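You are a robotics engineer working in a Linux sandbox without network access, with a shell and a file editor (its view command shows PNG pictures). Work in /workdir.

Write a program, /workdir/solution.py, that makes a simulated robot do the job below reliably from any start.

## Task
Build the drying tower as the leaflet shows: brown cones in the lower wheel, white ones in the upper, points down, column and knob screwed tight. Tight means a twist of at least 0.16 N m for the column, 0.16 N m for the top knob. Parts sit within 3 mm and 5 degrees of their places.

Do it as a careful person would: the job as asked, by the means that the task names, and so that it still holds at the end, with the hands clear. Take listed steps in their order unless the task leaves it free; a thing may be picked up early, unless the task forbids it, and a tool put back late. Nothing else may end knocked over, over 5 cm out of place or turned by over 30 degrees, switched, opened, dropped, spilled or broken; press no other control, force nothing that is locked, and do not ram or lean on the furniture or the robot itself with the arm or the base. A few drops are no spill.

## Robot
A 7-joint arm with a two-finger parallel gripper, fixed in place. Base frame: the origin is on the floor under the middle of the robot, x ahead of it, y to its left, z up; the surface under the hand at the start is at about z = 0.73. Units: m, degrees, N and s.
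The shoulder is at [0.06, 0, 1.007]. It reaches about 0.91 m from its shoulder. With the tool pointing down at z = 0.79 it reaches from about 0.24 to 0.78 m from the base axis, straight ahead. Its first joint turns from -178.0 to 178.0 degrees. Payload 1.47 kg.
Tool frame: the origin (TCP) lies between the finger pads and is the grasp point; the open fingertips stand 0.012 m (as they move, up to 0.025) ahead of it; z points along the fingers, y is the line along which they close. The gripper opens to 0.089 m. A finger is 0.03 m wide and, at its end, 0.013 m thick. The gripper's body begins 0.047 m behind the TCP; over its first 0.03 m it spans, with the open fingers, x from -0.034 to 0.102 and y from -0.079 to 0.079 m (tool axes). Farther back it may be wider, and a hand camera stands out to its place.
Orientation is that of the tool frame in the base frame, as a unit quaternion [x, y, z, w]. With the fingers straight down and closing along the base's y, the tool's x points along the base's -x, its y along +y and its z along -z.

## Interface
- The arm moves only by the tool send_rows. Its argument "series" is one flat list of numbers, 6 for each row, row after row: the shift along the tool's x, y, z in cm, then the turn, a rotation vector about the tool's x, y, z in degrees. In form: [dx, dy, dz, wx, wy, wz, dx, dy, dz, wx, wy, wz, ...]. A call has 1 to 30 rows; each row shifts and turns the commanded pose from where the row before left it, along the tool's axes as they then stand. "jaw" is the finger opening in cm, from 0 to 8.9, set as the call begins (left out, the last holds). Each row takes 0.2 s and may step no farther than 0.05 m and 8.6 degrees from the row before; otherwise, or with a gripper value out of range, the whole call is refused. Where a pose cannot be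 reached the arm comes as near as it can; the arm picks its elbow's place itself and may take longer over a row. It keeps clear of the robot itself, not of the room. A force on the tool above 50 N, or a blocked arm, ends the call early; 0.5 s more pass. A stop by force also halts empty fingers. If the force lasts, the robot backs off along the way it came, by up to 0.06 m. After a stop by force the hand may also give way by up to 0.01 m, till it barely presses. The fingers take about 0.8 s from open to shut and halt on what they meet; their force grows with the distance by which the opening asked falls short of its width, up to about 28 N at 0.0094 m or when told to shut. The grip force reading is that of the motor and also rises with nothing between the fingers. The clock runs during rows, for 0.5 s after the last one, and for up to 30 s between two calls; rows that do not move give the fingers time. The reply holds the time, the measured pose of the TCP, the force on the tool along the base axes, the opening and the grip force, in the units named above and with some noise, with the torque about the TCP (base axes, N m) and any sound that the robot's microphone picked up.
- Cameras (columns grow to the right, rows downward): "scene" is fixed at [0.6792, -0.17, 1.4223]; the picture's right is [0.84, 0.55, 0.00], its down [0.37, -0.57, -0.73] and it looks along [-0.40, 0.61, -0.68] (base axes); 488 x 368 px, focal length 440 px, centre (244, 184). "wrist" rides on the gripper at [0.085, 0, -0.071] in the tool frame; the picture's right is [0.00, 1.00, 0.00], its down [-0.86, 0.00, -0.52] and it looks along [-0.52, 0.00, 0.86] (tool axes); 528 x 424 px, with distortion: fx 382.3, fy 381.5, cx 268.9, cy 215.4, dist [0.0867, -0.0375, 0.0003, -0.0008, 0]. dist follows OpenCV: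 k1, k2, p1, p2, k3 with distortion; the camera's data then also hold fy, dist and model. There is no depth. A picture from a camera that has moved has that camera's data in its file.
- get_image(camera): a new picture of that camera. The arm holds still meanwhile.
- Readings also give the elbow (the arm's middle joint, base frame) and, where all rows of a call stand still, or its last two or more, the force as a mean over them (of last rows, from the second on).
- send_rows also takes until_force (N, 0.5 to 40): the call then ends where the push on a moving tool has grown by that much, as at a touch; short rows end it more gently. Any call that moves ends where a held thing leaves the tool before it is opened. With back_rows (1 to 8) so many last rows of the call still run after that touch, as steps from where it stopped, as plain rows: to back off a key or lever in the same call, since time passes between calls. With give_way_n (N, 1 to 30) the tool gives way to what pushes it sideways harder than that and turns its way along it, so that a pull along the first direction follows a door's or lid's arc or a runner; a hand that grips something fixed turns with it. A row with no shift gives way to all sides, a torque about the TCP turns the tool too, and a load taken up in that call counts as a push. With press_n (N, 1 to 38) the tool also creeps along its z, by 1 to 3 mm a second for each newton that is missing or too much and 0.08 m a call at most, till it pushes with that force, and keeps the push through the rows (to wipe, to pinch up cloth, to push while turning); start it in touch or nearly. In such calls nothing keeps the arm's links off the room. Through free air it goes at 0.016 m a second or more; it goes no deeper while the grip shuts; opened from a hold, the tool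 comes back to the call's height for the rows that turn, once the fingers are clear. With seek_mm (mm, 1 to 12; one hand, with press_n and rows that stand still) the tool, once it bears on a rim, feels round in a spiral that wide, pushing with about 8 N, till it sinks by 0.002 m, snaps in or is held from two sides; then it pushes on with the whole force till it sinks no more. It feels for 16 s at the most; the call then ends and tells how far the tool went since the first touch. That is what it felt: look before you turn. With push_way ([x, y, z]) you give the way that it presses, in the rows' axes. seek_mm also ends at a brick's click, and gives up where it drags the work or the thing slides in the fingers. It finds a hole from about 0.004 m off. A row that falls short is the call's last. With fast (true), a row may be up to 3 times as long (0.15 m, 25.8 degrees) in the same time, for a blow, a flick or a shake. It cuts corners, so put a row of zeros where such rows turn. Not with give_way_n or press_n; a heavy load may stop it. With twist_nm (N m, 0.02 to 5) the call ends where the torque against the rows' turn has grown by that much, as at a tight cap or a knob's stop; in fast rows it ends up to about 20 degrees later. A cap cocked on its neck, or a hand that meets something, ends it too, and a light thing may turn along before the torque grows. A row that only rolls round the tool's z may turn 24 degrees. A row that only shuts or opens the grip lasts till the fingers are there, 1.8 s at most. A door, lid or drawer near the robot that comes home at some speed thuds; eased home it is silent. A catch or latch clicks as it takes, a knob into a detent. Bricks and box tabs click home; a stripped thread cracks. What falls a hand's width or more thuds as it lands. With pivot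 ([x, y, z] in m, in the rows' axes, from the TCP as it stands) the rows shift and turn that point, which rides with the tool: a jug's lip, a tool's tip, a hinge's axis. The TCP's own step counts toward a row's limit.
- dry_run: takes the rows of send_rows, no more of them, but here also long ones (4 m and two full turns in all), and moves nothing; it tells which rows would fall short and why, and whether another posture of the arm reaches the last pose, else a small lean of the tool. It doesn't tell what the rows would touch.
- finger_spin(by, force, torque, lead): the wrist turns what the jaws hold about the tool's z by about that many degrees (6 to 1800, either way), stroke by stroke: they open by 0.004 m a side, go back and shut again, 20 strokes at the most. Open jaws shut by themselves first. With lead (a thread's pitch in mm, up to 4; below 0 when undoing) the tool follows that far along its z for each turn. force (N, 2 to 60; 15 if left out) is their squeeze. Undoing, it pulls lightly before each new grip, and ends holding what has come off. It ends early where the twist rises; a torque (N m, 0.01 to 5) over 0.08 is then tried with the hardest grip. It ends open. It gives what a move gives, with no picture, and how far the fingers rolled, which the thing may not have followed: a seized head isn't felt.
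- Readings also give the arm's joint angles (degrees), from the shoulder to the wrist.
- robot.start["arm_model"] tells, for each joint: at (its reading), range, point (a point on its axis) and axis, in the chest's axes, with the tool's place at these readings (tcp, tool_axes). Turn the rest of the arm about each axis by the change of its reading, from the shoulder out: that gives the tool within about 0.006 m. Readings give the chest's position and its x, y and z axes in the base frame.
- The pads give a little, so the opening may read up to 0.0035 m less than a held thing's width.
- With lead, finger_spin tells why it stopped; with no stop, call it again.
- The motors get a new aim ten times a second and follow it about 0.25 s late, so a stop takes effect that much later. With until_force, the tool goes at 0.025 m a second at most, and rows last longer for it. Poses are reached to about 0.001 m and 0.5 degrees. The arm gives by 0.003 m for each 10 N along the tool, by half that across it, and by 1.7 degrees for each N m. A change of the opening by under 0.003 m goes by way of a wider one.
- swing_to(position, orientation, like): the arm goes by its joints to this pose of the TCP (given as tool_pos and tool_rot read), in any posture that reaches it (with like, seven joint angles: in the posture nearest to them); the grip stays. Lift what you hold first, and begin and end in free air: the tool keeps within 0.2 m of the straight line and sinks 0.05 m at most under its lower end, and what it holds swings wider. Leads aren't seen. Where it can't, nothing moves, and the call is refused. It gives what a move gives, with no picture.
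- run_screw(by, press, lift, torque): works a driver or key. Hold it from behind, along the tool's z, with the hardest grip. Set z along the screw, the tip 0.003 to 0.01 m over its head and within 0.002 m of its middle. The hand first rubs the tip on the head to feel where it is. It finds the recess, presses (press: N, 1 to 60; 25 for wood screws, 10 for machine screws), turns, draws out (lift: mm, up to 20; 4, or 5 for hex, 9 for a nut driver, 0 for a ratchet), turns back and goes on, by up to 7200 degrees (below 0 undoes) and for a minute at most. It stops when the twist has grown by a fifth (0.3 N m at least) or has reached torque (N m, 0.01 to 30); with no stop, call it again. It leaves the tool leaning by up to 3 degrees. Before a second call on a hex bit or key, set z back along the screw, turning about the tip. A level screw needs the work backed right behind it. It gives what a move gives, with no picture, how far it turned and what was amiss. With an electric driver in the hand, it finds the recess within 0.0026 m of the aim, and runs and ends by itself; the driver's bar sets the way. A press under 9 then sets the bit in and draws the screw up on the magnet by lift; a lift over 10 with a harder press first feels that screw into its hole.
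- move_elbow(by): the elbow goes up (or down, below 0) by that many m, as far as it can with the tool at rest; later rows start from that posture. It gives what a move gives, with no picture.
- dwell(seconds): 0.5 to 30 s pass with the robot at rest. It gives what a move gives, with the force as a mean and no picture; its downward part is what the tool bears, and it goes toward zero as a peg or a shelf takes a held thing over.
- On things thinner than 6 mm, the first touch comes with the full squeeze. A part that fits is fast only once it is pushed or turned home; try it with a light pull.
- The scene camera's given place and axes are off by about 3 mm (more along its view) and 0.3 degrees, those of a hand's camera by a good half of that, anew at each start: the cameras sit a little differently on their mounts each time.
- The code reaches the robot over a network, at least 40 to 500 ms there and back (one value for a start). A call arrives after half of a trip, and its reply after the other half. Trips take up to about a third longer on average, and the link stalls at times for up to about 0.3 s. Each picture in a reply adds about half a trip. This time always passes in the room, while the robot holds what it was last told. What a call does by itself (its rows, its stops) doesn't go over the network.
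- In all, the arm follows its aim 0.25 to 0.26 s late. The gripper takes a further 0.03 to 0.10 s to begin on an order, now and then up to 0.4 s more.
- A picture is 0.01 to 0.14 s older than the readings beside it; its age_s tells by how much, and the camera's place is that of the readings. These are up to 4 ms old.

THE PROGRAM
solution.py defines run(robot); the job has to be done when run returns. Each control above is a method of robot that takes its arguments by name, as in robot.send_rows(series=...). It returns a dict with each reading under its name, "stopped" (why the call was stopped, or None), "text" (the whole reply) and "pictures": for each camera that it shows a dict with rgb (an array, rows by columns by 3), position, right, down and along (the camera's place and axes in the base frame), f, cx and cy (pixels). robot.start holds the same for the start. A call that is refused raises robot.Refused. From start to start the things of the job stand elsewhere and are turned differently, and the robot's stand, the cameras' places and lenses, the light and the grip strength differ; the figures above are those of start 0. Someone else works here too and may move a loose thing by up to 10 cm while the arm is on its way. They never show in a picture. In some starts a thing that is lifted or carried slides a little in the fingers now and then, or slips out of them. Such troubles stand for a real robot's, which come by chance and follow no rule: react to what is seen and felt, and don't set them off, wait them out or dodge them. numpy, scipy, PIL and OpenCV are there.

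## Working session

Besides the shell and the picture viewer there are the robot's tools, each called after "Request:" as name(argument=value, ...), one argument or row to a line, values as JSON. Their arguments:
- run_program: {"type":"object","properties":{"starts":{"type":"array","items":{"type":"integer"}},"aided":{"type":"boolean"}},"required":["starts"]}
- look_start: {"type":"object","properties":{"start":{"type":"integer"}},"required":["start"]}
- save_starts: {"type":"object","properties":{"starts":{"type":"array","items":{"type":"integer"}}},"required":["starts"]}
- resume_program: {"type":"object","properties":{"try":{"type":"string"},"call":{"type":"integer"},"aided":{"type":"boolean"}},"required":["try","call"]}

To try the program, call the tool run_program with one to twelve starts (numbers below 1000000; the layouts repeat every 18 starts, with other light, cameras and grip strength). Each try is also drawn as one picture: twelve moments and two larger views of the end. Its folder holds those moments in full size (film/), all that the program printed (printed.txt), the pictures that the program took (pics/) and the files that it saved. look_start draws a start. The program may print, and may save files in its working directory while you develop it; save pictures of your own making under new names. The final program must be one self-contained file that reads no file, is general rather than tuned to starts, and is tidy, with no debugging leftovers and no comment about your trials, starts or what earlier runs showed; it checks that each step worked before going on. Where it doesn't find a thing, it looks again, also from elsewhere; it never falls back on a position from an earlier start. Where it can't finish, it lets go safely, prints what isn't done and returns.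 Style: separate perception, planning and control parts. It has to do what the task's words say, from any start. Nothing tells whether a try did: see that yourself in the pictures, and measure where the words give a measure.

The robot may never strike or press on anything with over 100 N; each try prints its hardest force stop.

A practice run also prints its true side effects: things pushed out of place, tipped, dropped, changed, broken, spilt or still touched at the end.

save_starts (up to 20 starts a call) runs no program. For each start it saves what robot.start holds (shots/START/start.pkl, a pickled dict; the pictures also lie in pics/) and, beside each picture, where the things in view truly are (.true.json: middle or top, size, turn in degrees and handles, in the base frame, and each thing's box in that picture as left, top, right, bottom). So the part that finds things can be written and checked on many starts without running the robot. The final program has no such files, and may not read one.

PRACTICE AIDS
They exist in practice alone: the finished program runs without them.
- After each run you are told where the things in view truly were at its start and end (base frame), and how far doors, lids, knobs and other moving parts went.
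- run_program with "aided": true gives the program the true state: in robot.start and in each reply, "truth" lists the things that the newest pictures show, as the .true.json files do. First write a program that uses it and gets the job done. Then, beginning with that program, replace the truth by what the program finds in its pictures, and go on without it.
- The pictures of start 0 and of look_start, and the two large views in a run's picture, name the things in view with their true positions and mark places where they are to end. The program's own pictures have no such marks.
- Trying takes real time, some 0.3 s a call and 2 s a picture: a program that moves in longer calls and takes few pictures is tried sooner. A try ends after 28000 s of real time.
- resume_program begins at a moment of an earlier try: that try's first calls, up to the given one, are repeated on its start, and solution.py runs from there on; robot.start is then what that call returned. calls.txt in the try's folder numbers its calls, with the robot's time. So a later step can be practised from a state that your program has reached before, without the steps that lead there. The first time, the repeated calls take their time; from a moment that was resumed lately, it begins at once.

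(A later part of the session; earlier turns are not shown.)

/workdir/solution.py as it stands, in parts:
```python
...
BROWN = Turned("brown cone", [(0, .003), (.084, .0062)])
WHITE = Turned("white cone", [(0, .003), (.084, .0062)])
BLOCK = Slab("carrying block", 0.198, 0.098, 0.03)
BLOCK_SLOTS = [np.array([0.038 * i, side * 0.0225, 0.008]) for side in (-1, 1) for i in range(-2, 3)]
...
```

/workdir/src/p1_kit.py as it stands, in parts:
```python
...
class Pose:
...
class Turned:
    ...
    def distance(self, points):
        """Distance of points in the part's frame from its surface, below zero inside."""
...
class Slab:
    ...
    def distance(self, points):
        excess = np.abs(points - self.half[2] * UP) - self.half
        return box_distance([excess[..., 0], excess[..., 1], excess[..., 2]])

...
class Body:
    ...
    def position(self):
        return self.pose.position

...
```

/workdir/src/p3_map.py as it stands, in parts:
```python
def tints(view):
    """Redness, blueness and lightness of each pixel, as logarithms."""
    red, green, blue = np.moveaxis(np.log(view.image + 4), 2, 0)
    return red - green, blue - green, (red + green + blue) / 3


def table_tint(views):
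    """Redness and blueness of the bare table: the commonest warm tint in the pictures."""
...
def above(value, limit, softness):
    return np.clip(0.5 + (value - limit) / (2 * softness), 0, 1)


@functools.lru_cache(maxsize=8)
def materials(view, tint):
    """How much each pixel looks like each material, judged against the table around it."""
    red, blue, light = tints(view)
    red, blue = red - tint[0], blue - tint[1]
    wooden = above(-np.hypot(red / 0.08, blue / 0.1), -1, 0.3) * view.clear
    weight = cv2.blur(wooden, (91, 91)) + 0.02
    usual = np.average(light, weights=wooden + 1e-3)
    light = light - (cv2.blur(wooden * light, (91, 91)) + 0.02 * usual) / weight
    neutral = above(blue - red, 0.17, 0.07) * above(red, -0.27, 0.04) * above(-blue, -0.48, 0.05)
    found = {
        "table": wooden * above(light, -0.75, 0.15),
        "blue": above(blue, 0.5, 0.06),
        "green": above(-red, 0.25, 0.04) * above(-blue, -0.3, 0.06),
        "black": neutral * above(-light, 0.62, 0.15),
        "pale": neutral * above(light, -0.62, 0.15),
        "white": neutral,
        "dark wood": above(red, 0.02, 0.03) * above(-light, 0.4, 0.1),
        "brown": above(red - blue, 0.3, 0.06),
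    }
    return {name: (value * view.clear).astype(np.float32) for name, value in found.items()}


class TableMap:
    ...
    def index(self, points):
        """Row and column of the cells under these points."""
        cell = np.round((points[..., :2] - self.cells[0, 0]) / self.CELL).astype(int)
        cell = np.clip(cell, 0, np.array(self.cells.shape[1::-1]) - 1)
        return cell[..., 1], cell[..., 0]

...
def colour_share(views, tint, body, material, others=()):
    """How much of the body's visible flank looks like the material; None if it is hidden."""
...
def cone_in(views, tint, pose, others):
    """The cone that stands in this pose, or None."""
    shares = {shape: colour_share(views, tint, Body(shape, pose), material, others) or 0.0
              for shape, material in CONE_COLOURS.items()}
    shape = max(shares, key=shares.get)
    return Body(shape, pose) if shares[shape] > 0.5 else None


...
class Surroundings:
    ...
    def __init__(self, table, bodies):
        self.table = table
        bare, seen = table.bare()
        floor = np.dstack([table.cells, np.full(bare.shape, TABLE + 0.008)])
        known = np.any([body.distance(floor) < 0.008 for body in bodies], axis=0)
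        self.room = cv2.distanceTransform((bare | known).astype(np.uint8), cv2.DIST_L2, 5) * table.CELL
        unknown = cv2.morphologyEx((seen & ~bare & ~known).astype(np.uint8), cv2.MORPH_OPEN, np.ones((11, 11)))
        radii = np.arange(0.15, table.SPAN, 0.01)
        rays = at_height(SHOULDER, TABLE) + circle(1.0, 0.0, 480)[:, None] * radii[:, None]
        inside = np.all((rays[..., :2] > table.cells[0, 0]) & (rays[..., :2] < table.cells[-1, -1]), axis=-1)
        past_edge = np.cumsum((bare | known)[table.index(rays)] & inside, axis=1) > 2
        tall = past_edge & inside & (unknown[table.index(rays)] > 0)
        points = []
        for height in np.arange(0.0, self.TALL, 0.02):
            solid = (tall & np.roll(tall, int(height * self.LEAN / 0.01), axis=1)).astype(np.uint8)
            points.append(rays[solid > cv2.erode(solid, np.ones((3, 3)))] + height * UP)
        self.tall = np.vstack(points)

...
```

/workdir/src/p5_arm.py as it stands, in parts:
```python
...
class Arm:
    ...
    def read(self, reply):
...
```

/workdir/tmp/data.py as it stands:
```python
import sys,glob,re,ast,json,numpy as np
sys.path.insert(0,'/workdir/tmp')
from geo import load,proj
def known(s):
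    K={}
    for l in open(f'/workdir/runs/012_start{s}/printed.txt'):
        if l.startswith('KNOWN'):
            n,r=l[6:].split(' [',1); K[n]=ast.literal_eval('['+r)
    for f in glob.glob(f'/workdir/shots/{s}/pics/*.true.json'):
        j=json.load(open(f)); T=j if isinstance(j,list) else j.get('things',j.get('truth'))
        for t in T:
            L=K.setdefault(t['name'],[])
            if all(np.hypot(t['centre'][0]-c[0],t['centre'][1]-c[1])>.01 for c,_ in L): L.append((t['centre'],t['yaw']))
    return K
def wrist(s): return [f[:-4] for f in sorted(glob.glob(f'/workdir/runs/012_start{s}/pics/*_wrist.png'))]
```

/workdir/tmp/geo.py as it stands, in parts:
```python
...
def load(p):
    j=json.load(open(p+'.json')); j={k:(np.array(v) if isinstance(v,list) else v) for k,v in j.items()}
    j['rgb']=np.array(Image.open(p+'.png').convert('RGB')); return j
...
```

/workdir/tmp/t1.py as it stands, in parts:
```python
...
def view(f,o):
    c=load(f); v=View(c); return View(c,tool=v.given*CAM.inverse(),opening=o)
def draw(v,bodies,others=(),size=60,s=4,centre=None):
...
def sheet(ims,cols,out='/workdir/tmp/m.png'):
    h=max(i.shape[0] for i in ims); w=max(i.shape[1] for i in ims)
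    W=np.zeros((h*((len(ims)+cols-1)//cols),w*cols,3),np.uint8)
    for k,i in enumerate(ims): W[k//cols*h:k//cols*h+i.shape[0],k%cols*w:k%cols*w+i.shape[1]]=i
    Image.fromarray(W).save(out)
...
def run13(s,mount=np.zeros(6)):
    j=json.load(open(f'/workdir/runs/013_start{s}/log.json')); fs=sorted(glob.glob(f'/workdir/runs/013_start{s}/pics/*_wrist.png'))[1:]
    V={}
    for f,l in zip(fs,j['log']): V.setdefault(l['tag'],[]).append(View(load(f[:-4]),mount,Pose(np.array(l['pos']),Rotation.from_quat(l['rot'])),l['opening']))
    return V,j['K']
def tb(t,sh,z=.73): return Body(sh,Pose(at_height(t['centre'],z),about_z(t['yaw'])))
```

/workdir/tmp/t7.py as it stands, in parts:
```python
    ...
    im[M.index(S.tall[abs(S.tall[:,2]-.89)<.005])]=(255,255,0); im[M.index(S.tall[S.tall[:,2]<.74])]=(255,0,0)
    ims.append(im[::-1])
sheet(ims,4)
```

View /workdir/tmp/m.png

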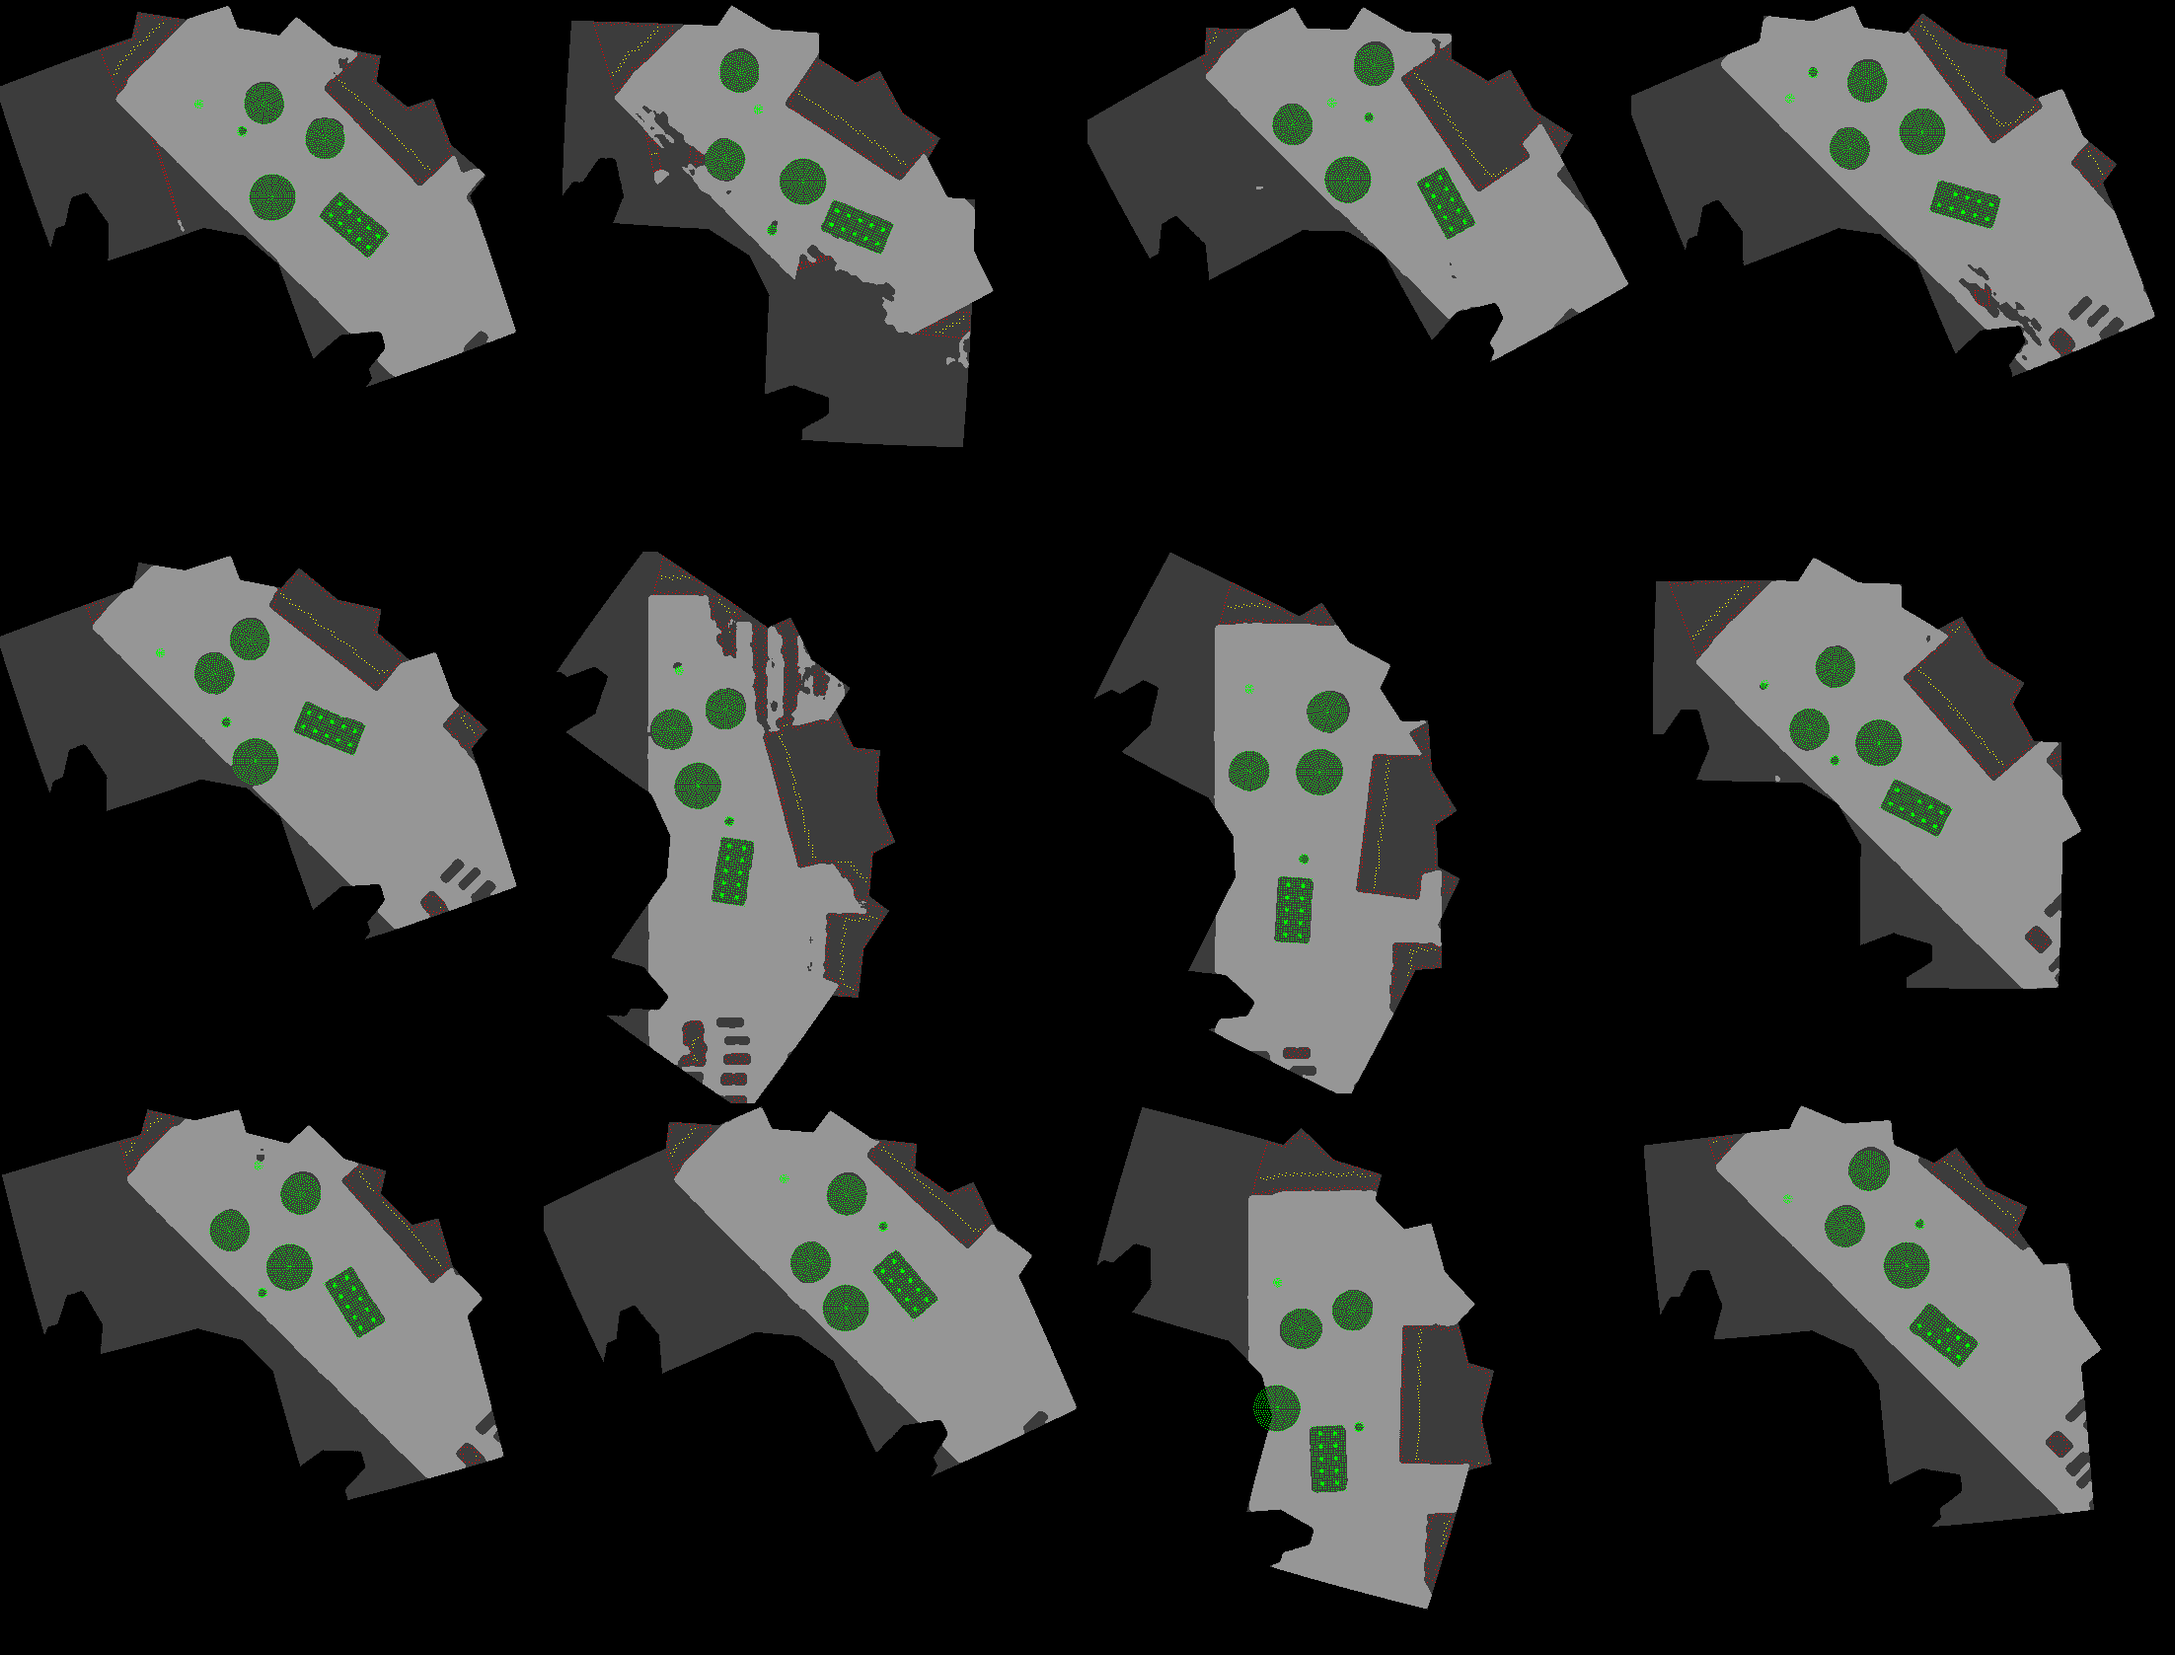

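```bash
cd /workdir; cat > tmp/t8.py <<'E'
exec(open('/workdir/tmp/t1.py').read())
import pickle
np.set_printoptions(precision=2)
mounts=pickle.load(open('/workdir/tmp/mounts.pkl','rb')); ims=[]
for s in (19,27,23,35,31):
    V,K=run13(s,mounts[s]); V=V['survey']; tint=table_tint(V); print(s,tint)
    blk=tb(K['carrying block'][0],BLOCK); slots=[blk.pose*Pose(x) for x in BLOCK_SLOTS]
    for m in('brown','white'): print(m,np.array([colour_share(V,tint,Body(BROWN,p),m,[blk]+[Body(WHITE,q) for q in slots if q is not p]) or -1 for p in slots]))
    if s in(19,27): ims+=[v.image.astype(np.uint8) for v in (V[0],V[1],V[3])]
    else: ims.append(draw(V[0 if s==23 else 1],[blk],size=106,s=2))
    if s==19:
        r,b,l=tints(V[0]); print([(round(r[y,x]-tint[0],2),round(b[y,x]-tint[1],2),V[0].image[y,x].round()) for x,y in((200,200),(300,200),(300,100),(450,200))])
    if s==27:
        r,b,l=tints(V[3]); print([(round(r[y,x]-tint[0],2),round(b[y,x]-tint[1],2),V[3].image[y,x].round()) for x,y in((300,50),(320,80),(350,60),(250,60))])
sheet(ims,3)
E
python3 tmp/t8.py
```

```text
19 (np.float32(0.17553687), np.float32(-0.3079636))
brown [ 1.    1.    1.    1.    0.99 -1.   -1.   -1.   -1.   -1.  ]
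white [-1.   -1.   -1.   -1.   -1.    0.82  0.75  0.65  0.84  0.86]
[(np.float32(-0.16), np.float32(-0.04), array([255., 250., 176.], dtype=float32)), (np.float32(-0.18), np.float32(0.3), array([255., 255., 253.], dtype=float32)), (np.float32(-0.18), np.float32(-0.02), array([255., 255., 182.], dtype=float32)), (np.float32(-0.11), np.float32(0.12), array([255., 238., 197.], dtype=float32))]
27 (np.float32(0.16674018), np.float32(-0.30665326))
brown [ 0.98  1.    0.92  0.99  0.88 -1.   -1.   -1.   -1.   -1.  ]
white [-1. -1. -1. -1. -1.  1.  1.  1.  1.  1.]
[(np.float32(-0.06), np.float32(0.06), array([86., 77., 59.], dtype=float32)), (np.float32(-0.05), np.float32(0.03), array([89., 78., 58.], dtype=float32)), (np.float32(-0.06), np.float32(0.03), array([87., 78., 58.], dtype=float32)), (np.float32(-0.09), np.float32(0.07), array([93., 86., 67.], dtype=float32))]
23 (np.float32(0.12935424), np.float32(-0.26457024))
brown [ 1.    1.    0.99  1.    0.99 -1.   -1.   -1.   -1.   -1.  ]
white [-1.   -1.   -1.   -1.   -1.    0.42  0.6   0.81  0.66  0.75]
35 (np.float32(0.13893175), np.float32(-0.23455524))
brown [ 1.    1.    0.96  1.    0.95 -1.   -1.   -1.   -1.   -1.  ]
white [-1.   -1.   -1.   -1.   -1.    0.43  0.27  0.84  0.92  0.99]
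31 (np.float32(0.1891172), np.float32(-0.31779194))
brown [ 1.  1.  1.  1.  1. -1. -1. -1. -1. -1.]
white [-1.   -1.   -1.   -1.   -1.    0.55  0.47  0.72  0.67  0.73]
```

View /workdir/tmp/m.png

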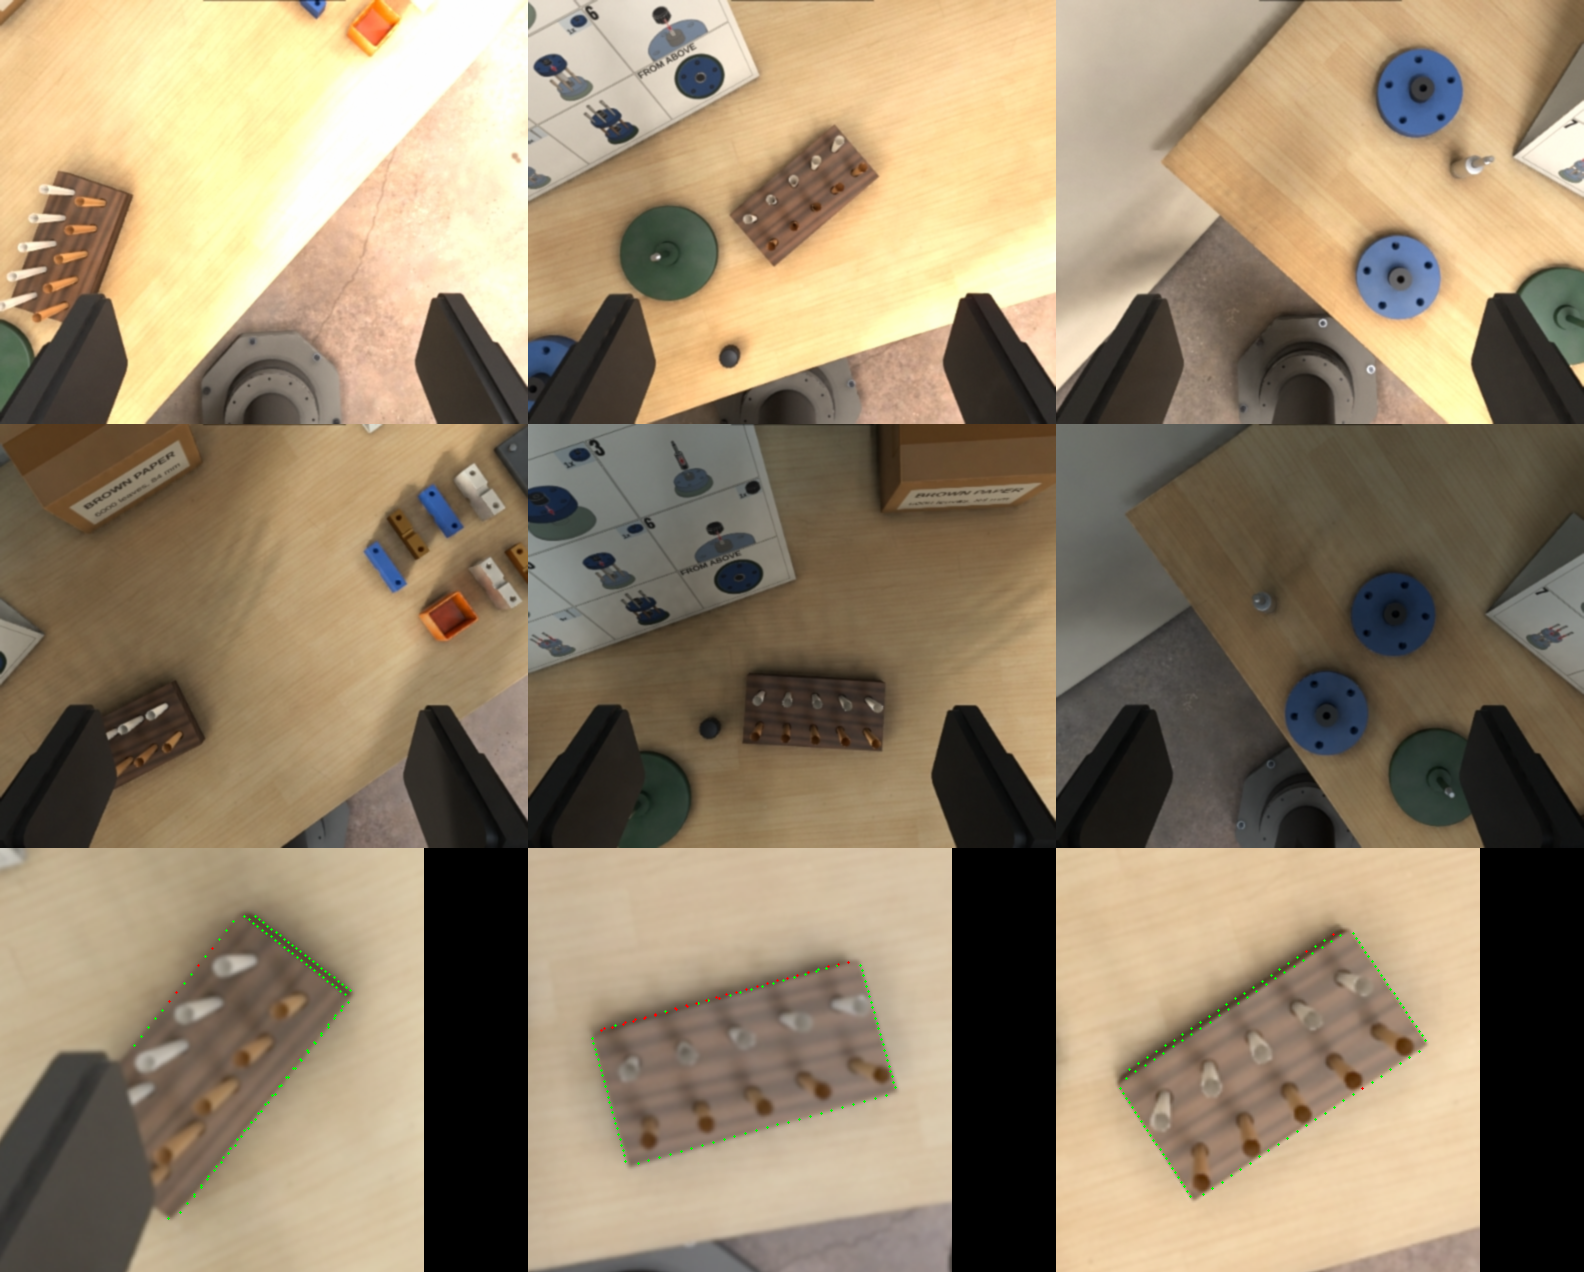

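```bash
cd /workdir; python3 - <<'E'
s=open('src/p3_map.py').read()
a=s.index('    red, blue, light = tints(view)\n    red, blue = red - tint[0]'); b=s.index('    found = {')
s=s[:a]+'''    red, blue, light = tints(view)
    glare = (view.image[..., 0] > 248) & (view.image[..., 2] < view.image[..., 1] - 12)
    red, blue = (red - tint[0]) * ~glare, (blue - tint[1]) * ~glare
    for leeway in (1.4, 1.0):
        wooden = above(-np.hypot(red / 0.08, blue / 0.1), -leeway, 0.3) * view.clear
        red, blue = (value - local_mean(value, wooden * ~glare, 0.0) * ~glare for value in (red, blue))
    wooden = above(-np.hypot(red / 0.08, blue / 0.1), -1, 0.3) * view.clear
    light = light - local_mean(light, wooden, np.average(light, weights=wooden + 1e-3))
    colourless = above(red, -0.27, 0.04) * above(-blue, -0.48, 0.05)
    neutral = above(blue - red, 0.17, 0.07) * colourless
'''+s[b:]
s=s.replace('''"white": neutral,''','''"white": above(blue - red, 0.1, 0.06) * colourless,''')
s=s.replace('''@functools.lru_cache(maxsize=8)
def materials''','''def local_mean(value, weight, default):
    """The weighted mean around each pixel; it tends to the default where there is little weight."""
    return (cv2.blur(value * weight, (91, 91)) + 0.05 * default) / (cv2.blur(weight, (91, 91)) + 0.05)


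@functools.lru_cache(maxsize=8)
def materials''')
s=s.replace("if shares[shape] > 0.5 else None","if shares[shape] > 0.35 else None")
s=s.replace('''known = np.any([body.distance(floor) < 0.008 for body in bodies], axis=0)''','''known = np.zeros_like(bare)
        for body in bodies:
            near = np.abs(table.cells - body.position[:2]).max(axis=-1) < body.shape.radius + 0.01
            known[near] |= body.distance(floor[near]) < 0.008''')
open('src/p3_map.py','w').write(s)
E
sed -i 's/ims.append(im\[::-1\])/ims.append(cv2.resize(im[::-1],None,fx=.6,fy=.6,interpolation=cv2.INTER_AREA))/' tmp/t7.py
python3 tmp/t7.py | sed 's/| foot.*| knob/knob/'; python3 tmp/t8.py | grep white
```

```text
18 knob 0.76/0.81:1 0.44/0.19:482 0.32/0.25:494 | column 0.91/0.70:1 0.41/0.37:603 0.40/0.10:493  n=5 err 1 1 1 1 1 7.2 3913
19 knob 0.75/0.76:1 | column 0.80/0.62:1 0.49/0.06:1055 0.44/0.09:719  n=5 err 1 1 2 1 1 6.7 6002
21 knob 0.86/0.78:1 0.45/0.29:487 0.30/0.40:379 | column 0.87/0.61:1 0.38/0.09:408 0.36/0.08:299  n=16 err 0 0 1 0 0 1 1 0 0 0 1 1 1 1 1 1 8.0 5657
23 knob 0.88/0.79:1 0.45/0.25:733 0.31/0.33:591 | column 0.86/0.64:1 0.38/0.09:583 0.34/0.34:700  n=5 err 1 0 1 1 1 8.2 3770
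25 knob 0.67/0.77:1 0.44/0.19:401 0.33/0.21:407 | column 0.89/0.58:0 0.45/0.28:646 0.42/0.08:199  n=5 err 1 1 1 1 0 10.5 3471
27 knob 0.79/0.80:1 0.26/0.34:366 0.22/0.33:6 | column 0.96/0.60:1 0.55/0.30:10 0.43/0.17:1153  n=8 err 527 459 419 1 1 1 1 1 13.5 4302
28 knob 0.73/0.79:1 0.25/0.26:343 0.25/0.26:344 | column 0.88/0.64:0 0.44/0.09:275 0.38/0.10:271  n=16 err 1 1 0 0 1 1 1 0 1 1 1 0 0 0 1 0 15.4 3873
31 knob 0.72/0.86:0 0.44/0.36:204 0.20/0.34:97 | column 0.84/0.69:0 0.39/0.18:541 0.37/0.13:360  n=5 err 1 0 0 0 0 13.1 4713
32 knob 0.74/0.78:1 | column 0.85/0.51:1 0.50/0.40:9 0.48/0.34:576  n=5 err 1 1 1 1 1 14.6 4750
33 knob 0.78/0.85:1 0.26/0.79:1 0.23/0.41:5 | column 0.87/0.63:0 0.53/0.30:17 0.46/0.34:568  n=5 err 1 1 1 1 0 14.7 2691
34 knob 0.80/0.79:2 0.23/0.31:16 | column 0.95/0.71:2 0.34/0.24:565 0.32/0.39:956  n=5 err 2 2 2 2 2 10.4 5368
35 knob 0.81/0.80:1 | column 0.85/0.49:3 0.46/0.24:706 0.45/0.33:709  n=5 err 1 2 1 1 3 11.7 3033
white [-1.   -1.   -1.   -1.   -1.    0.75  0.81  0.66  0.73  0.68]
white [-1. -1. -1. -1. -1.  1.  1.  1.  1.  1.]
white [-1.   -1.   -1.   -1.   -1.    0.98  1.    1.    0.97  0.98]
white [-1.   -1.   -1.   -1.   -1.    0.97  0.87  1.    1.    1.  ]
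white [-1.   -1.   -1.   -1.   -1.    0.91  0.79  0.86  0.77  0.88]
```

View /workdir/tmp/m.png

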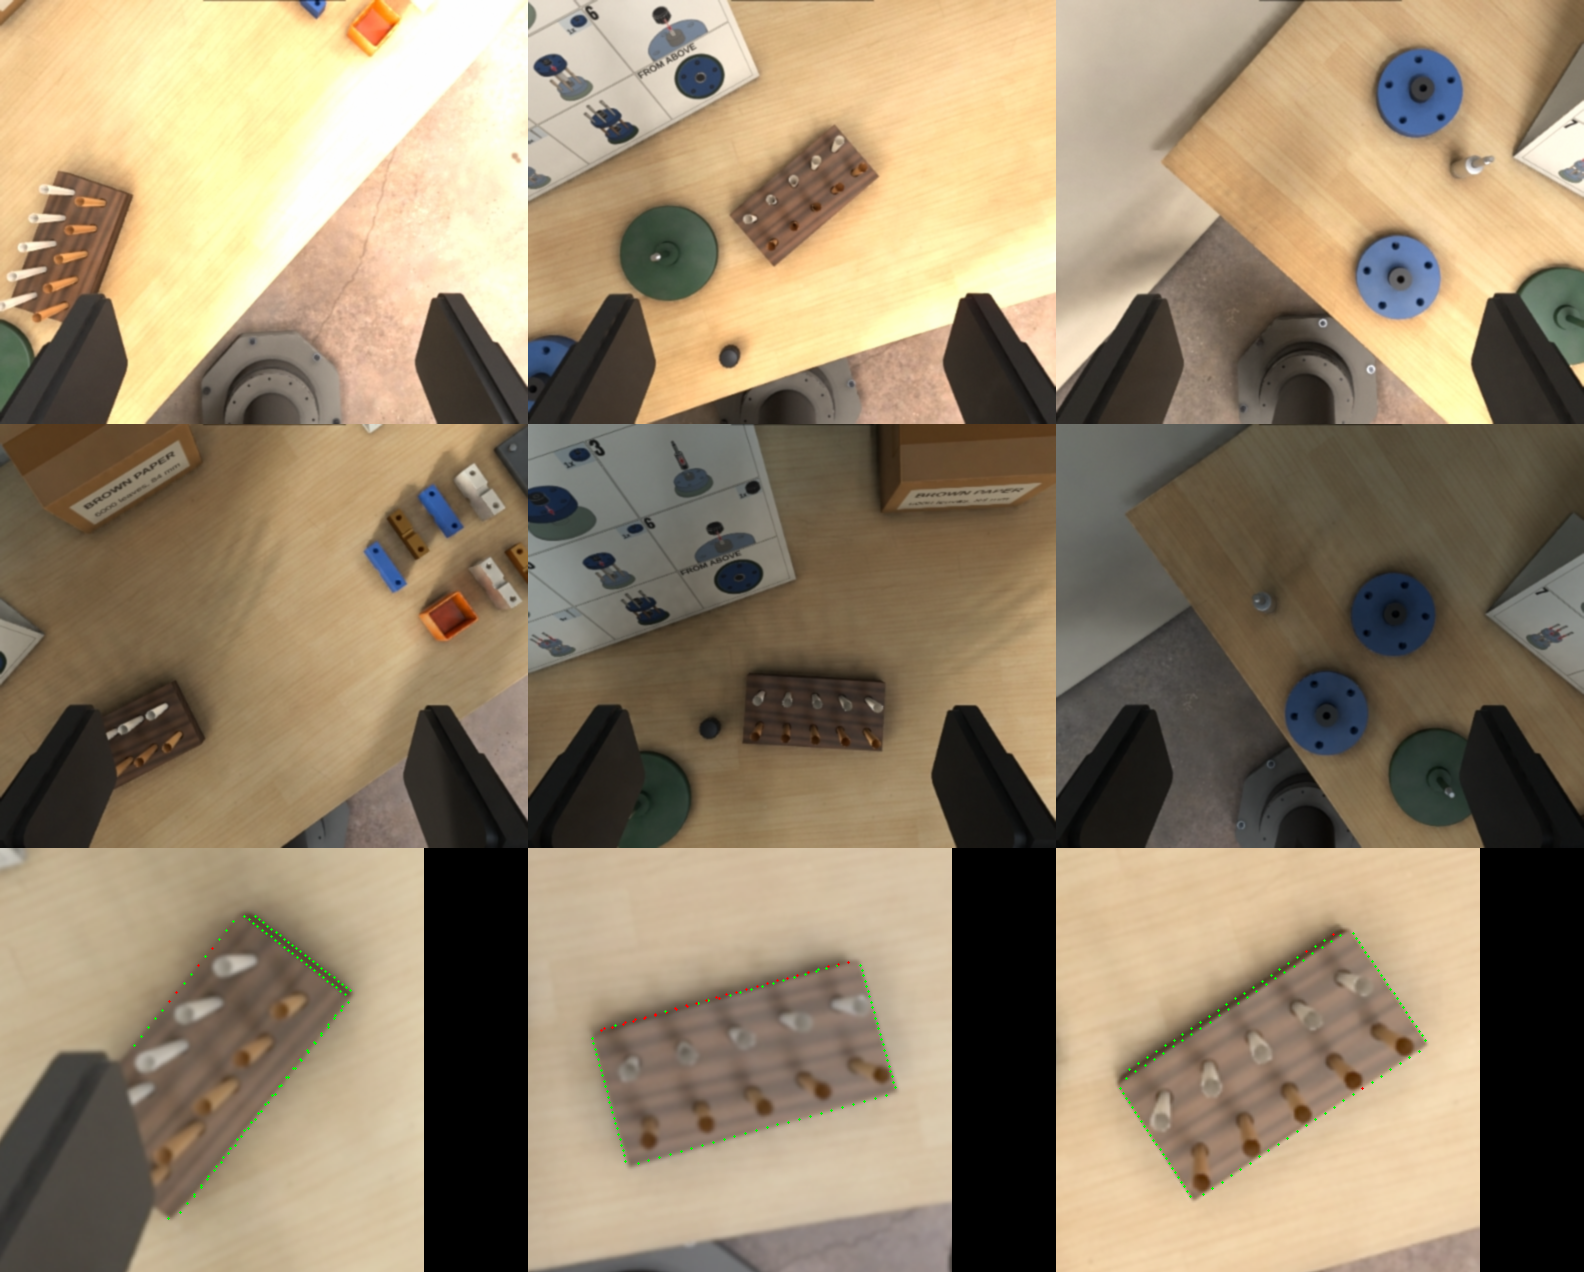

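```bash
cd /workdir; python3 - <<'E'
s=open('src/p3_map.py').read()
a=s.index('    for leeway in (1.4, 1.0):'); b=s.index('    colourless =')
s=s[:a]+'''    wooden = above(-np.hypot(red / 0.08, blue / 0.1), -1.2, 0.3) * view.clear
    light = light - local_mean(light, wooden, np.average(light, weights=wooden + 1e-3))
    wooden *= above(light, -0.25, 0.1) * ~glare
    red, blue = (value - np.clip(local_mean(value, wooden, 0.0), -0.05, 0.05) * ~glare for value in (red, blue))
    wooden = above(-np.hypot(red / 0.08, blue / 0.1), -1, 0.3)
'''+s[b:]
open('src/p3_map.py','w').write(s)
E
python3 tmp/t7.py | sed 's/| foot.*| knob/knob/'
```

```text
18 knob 0.77/0.81:1 0.44/0.19:482 0.32/0.25:494 | column 0.91/0.70:1 0.40/0.10:493 0.33/0.21:338  n=16 err 1 1 1 1 1 1 1 0 1 1 1 1 1 1 1 1 16.3 2886
19 knob 0.75/0.76:1 | column 0.80/0.62:1 0.49/0.06:1055 0.38/0.05:1038  n=16 err 2 2 1 1 2 2 1 1 1 2 2 1 1 2 1 1 15.7 5269
21 knob 0.85/0.78:1 0.47/0.29:487 0.31/0.40:379 | column 0.87/0.61:1 0.38/0.09:408 0.37/0.08:299  n=16 err 0 0 1 0 0 1 1 0 0 0 1 1 1 1 1 1 16.5 2666
23 knob 0.87/0.79:1 0.47/0.28:734 0.35/0.25:733 | column 0.85/0.64:1 0.38/0.09:583 0.30/0.19:408  n=16 err 1 1 1 1 0 1 2 1 1 1 1 1 0 1 1 1 17.6 2308
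25 knob 0.67/0.77:1 0.45/0.19:401 0.34/0.21:407 | column 0.89/0.58:0 0.42/0.08:199 0.41/0.09:172  n=16 err 1 1 1 1 1 1 1 1 1 1 1 1 1 1 1 0 14.0 2270
27 knob 0.79/0.80:1 0.26/0.34:366 0.22/0.33:6 | column 0.97/0.60:1 0.55/0.30:10 0.43/0.17:1153  n=16 err 1 1 1 1 1 1 1 1 1 1 1 1 1 1 1 1 15.0 4608
28 knob 0.74/0.79:1 0.26/0.26:343 0.25/0.26:344 | column 0.88/0.64:0 0.45/0.09:275 0.39/0.10:271  n=16 err 1 1 0 0 1 1 1 0 1 1 1 0 0 0 1 0 18.7 3876
31 knob 0.71/0.86:0 0.46/0.36:204 0.23/0.34:97 | column 0.84/0.69:0 0.39/0.18:541 0.37/0.13:360  n=16 err 0 1 1 0 0 1 1 1 0 0 1 1 0 0 0 0 15.9 3769
32 knob 0.75/0.78:1 | column 0.83/0.51:1 0.49/0.40:9 0.37/0.07:240  n=16 err 1 2 1 1 1 1 1 1 1 1 1 1 1 1 1 1 12.0 2074
33 knob 0.78/0.85:1 0.26/0.79:1 0.23/0.41:5 | column 0.88/0.63:0 0.53/0.30:17 0.27/0.12:231  n=16 err 1 1 0 1 1 1 1 1 0 1 0 1 1 1 1 0 12.6 2019
34 knob 0.80/0.79:2 0.23/0.31:16 | column 0.95/0.71:2 0.31/0.39:956 0.30/0.39:13  n=16 err 2 2 2 2 2 2 2 2 2 2 2 2 2 2 2 2 13.6 3933
35 knob 0.81/0.80:1 | column 0.85/0.49:3 0.46/0.24:706 0.40/0.18:384  n=16 err 1 1 1 1 2 2 1 2 1 2 2 1 2 1 1 3 14.7 1204
```

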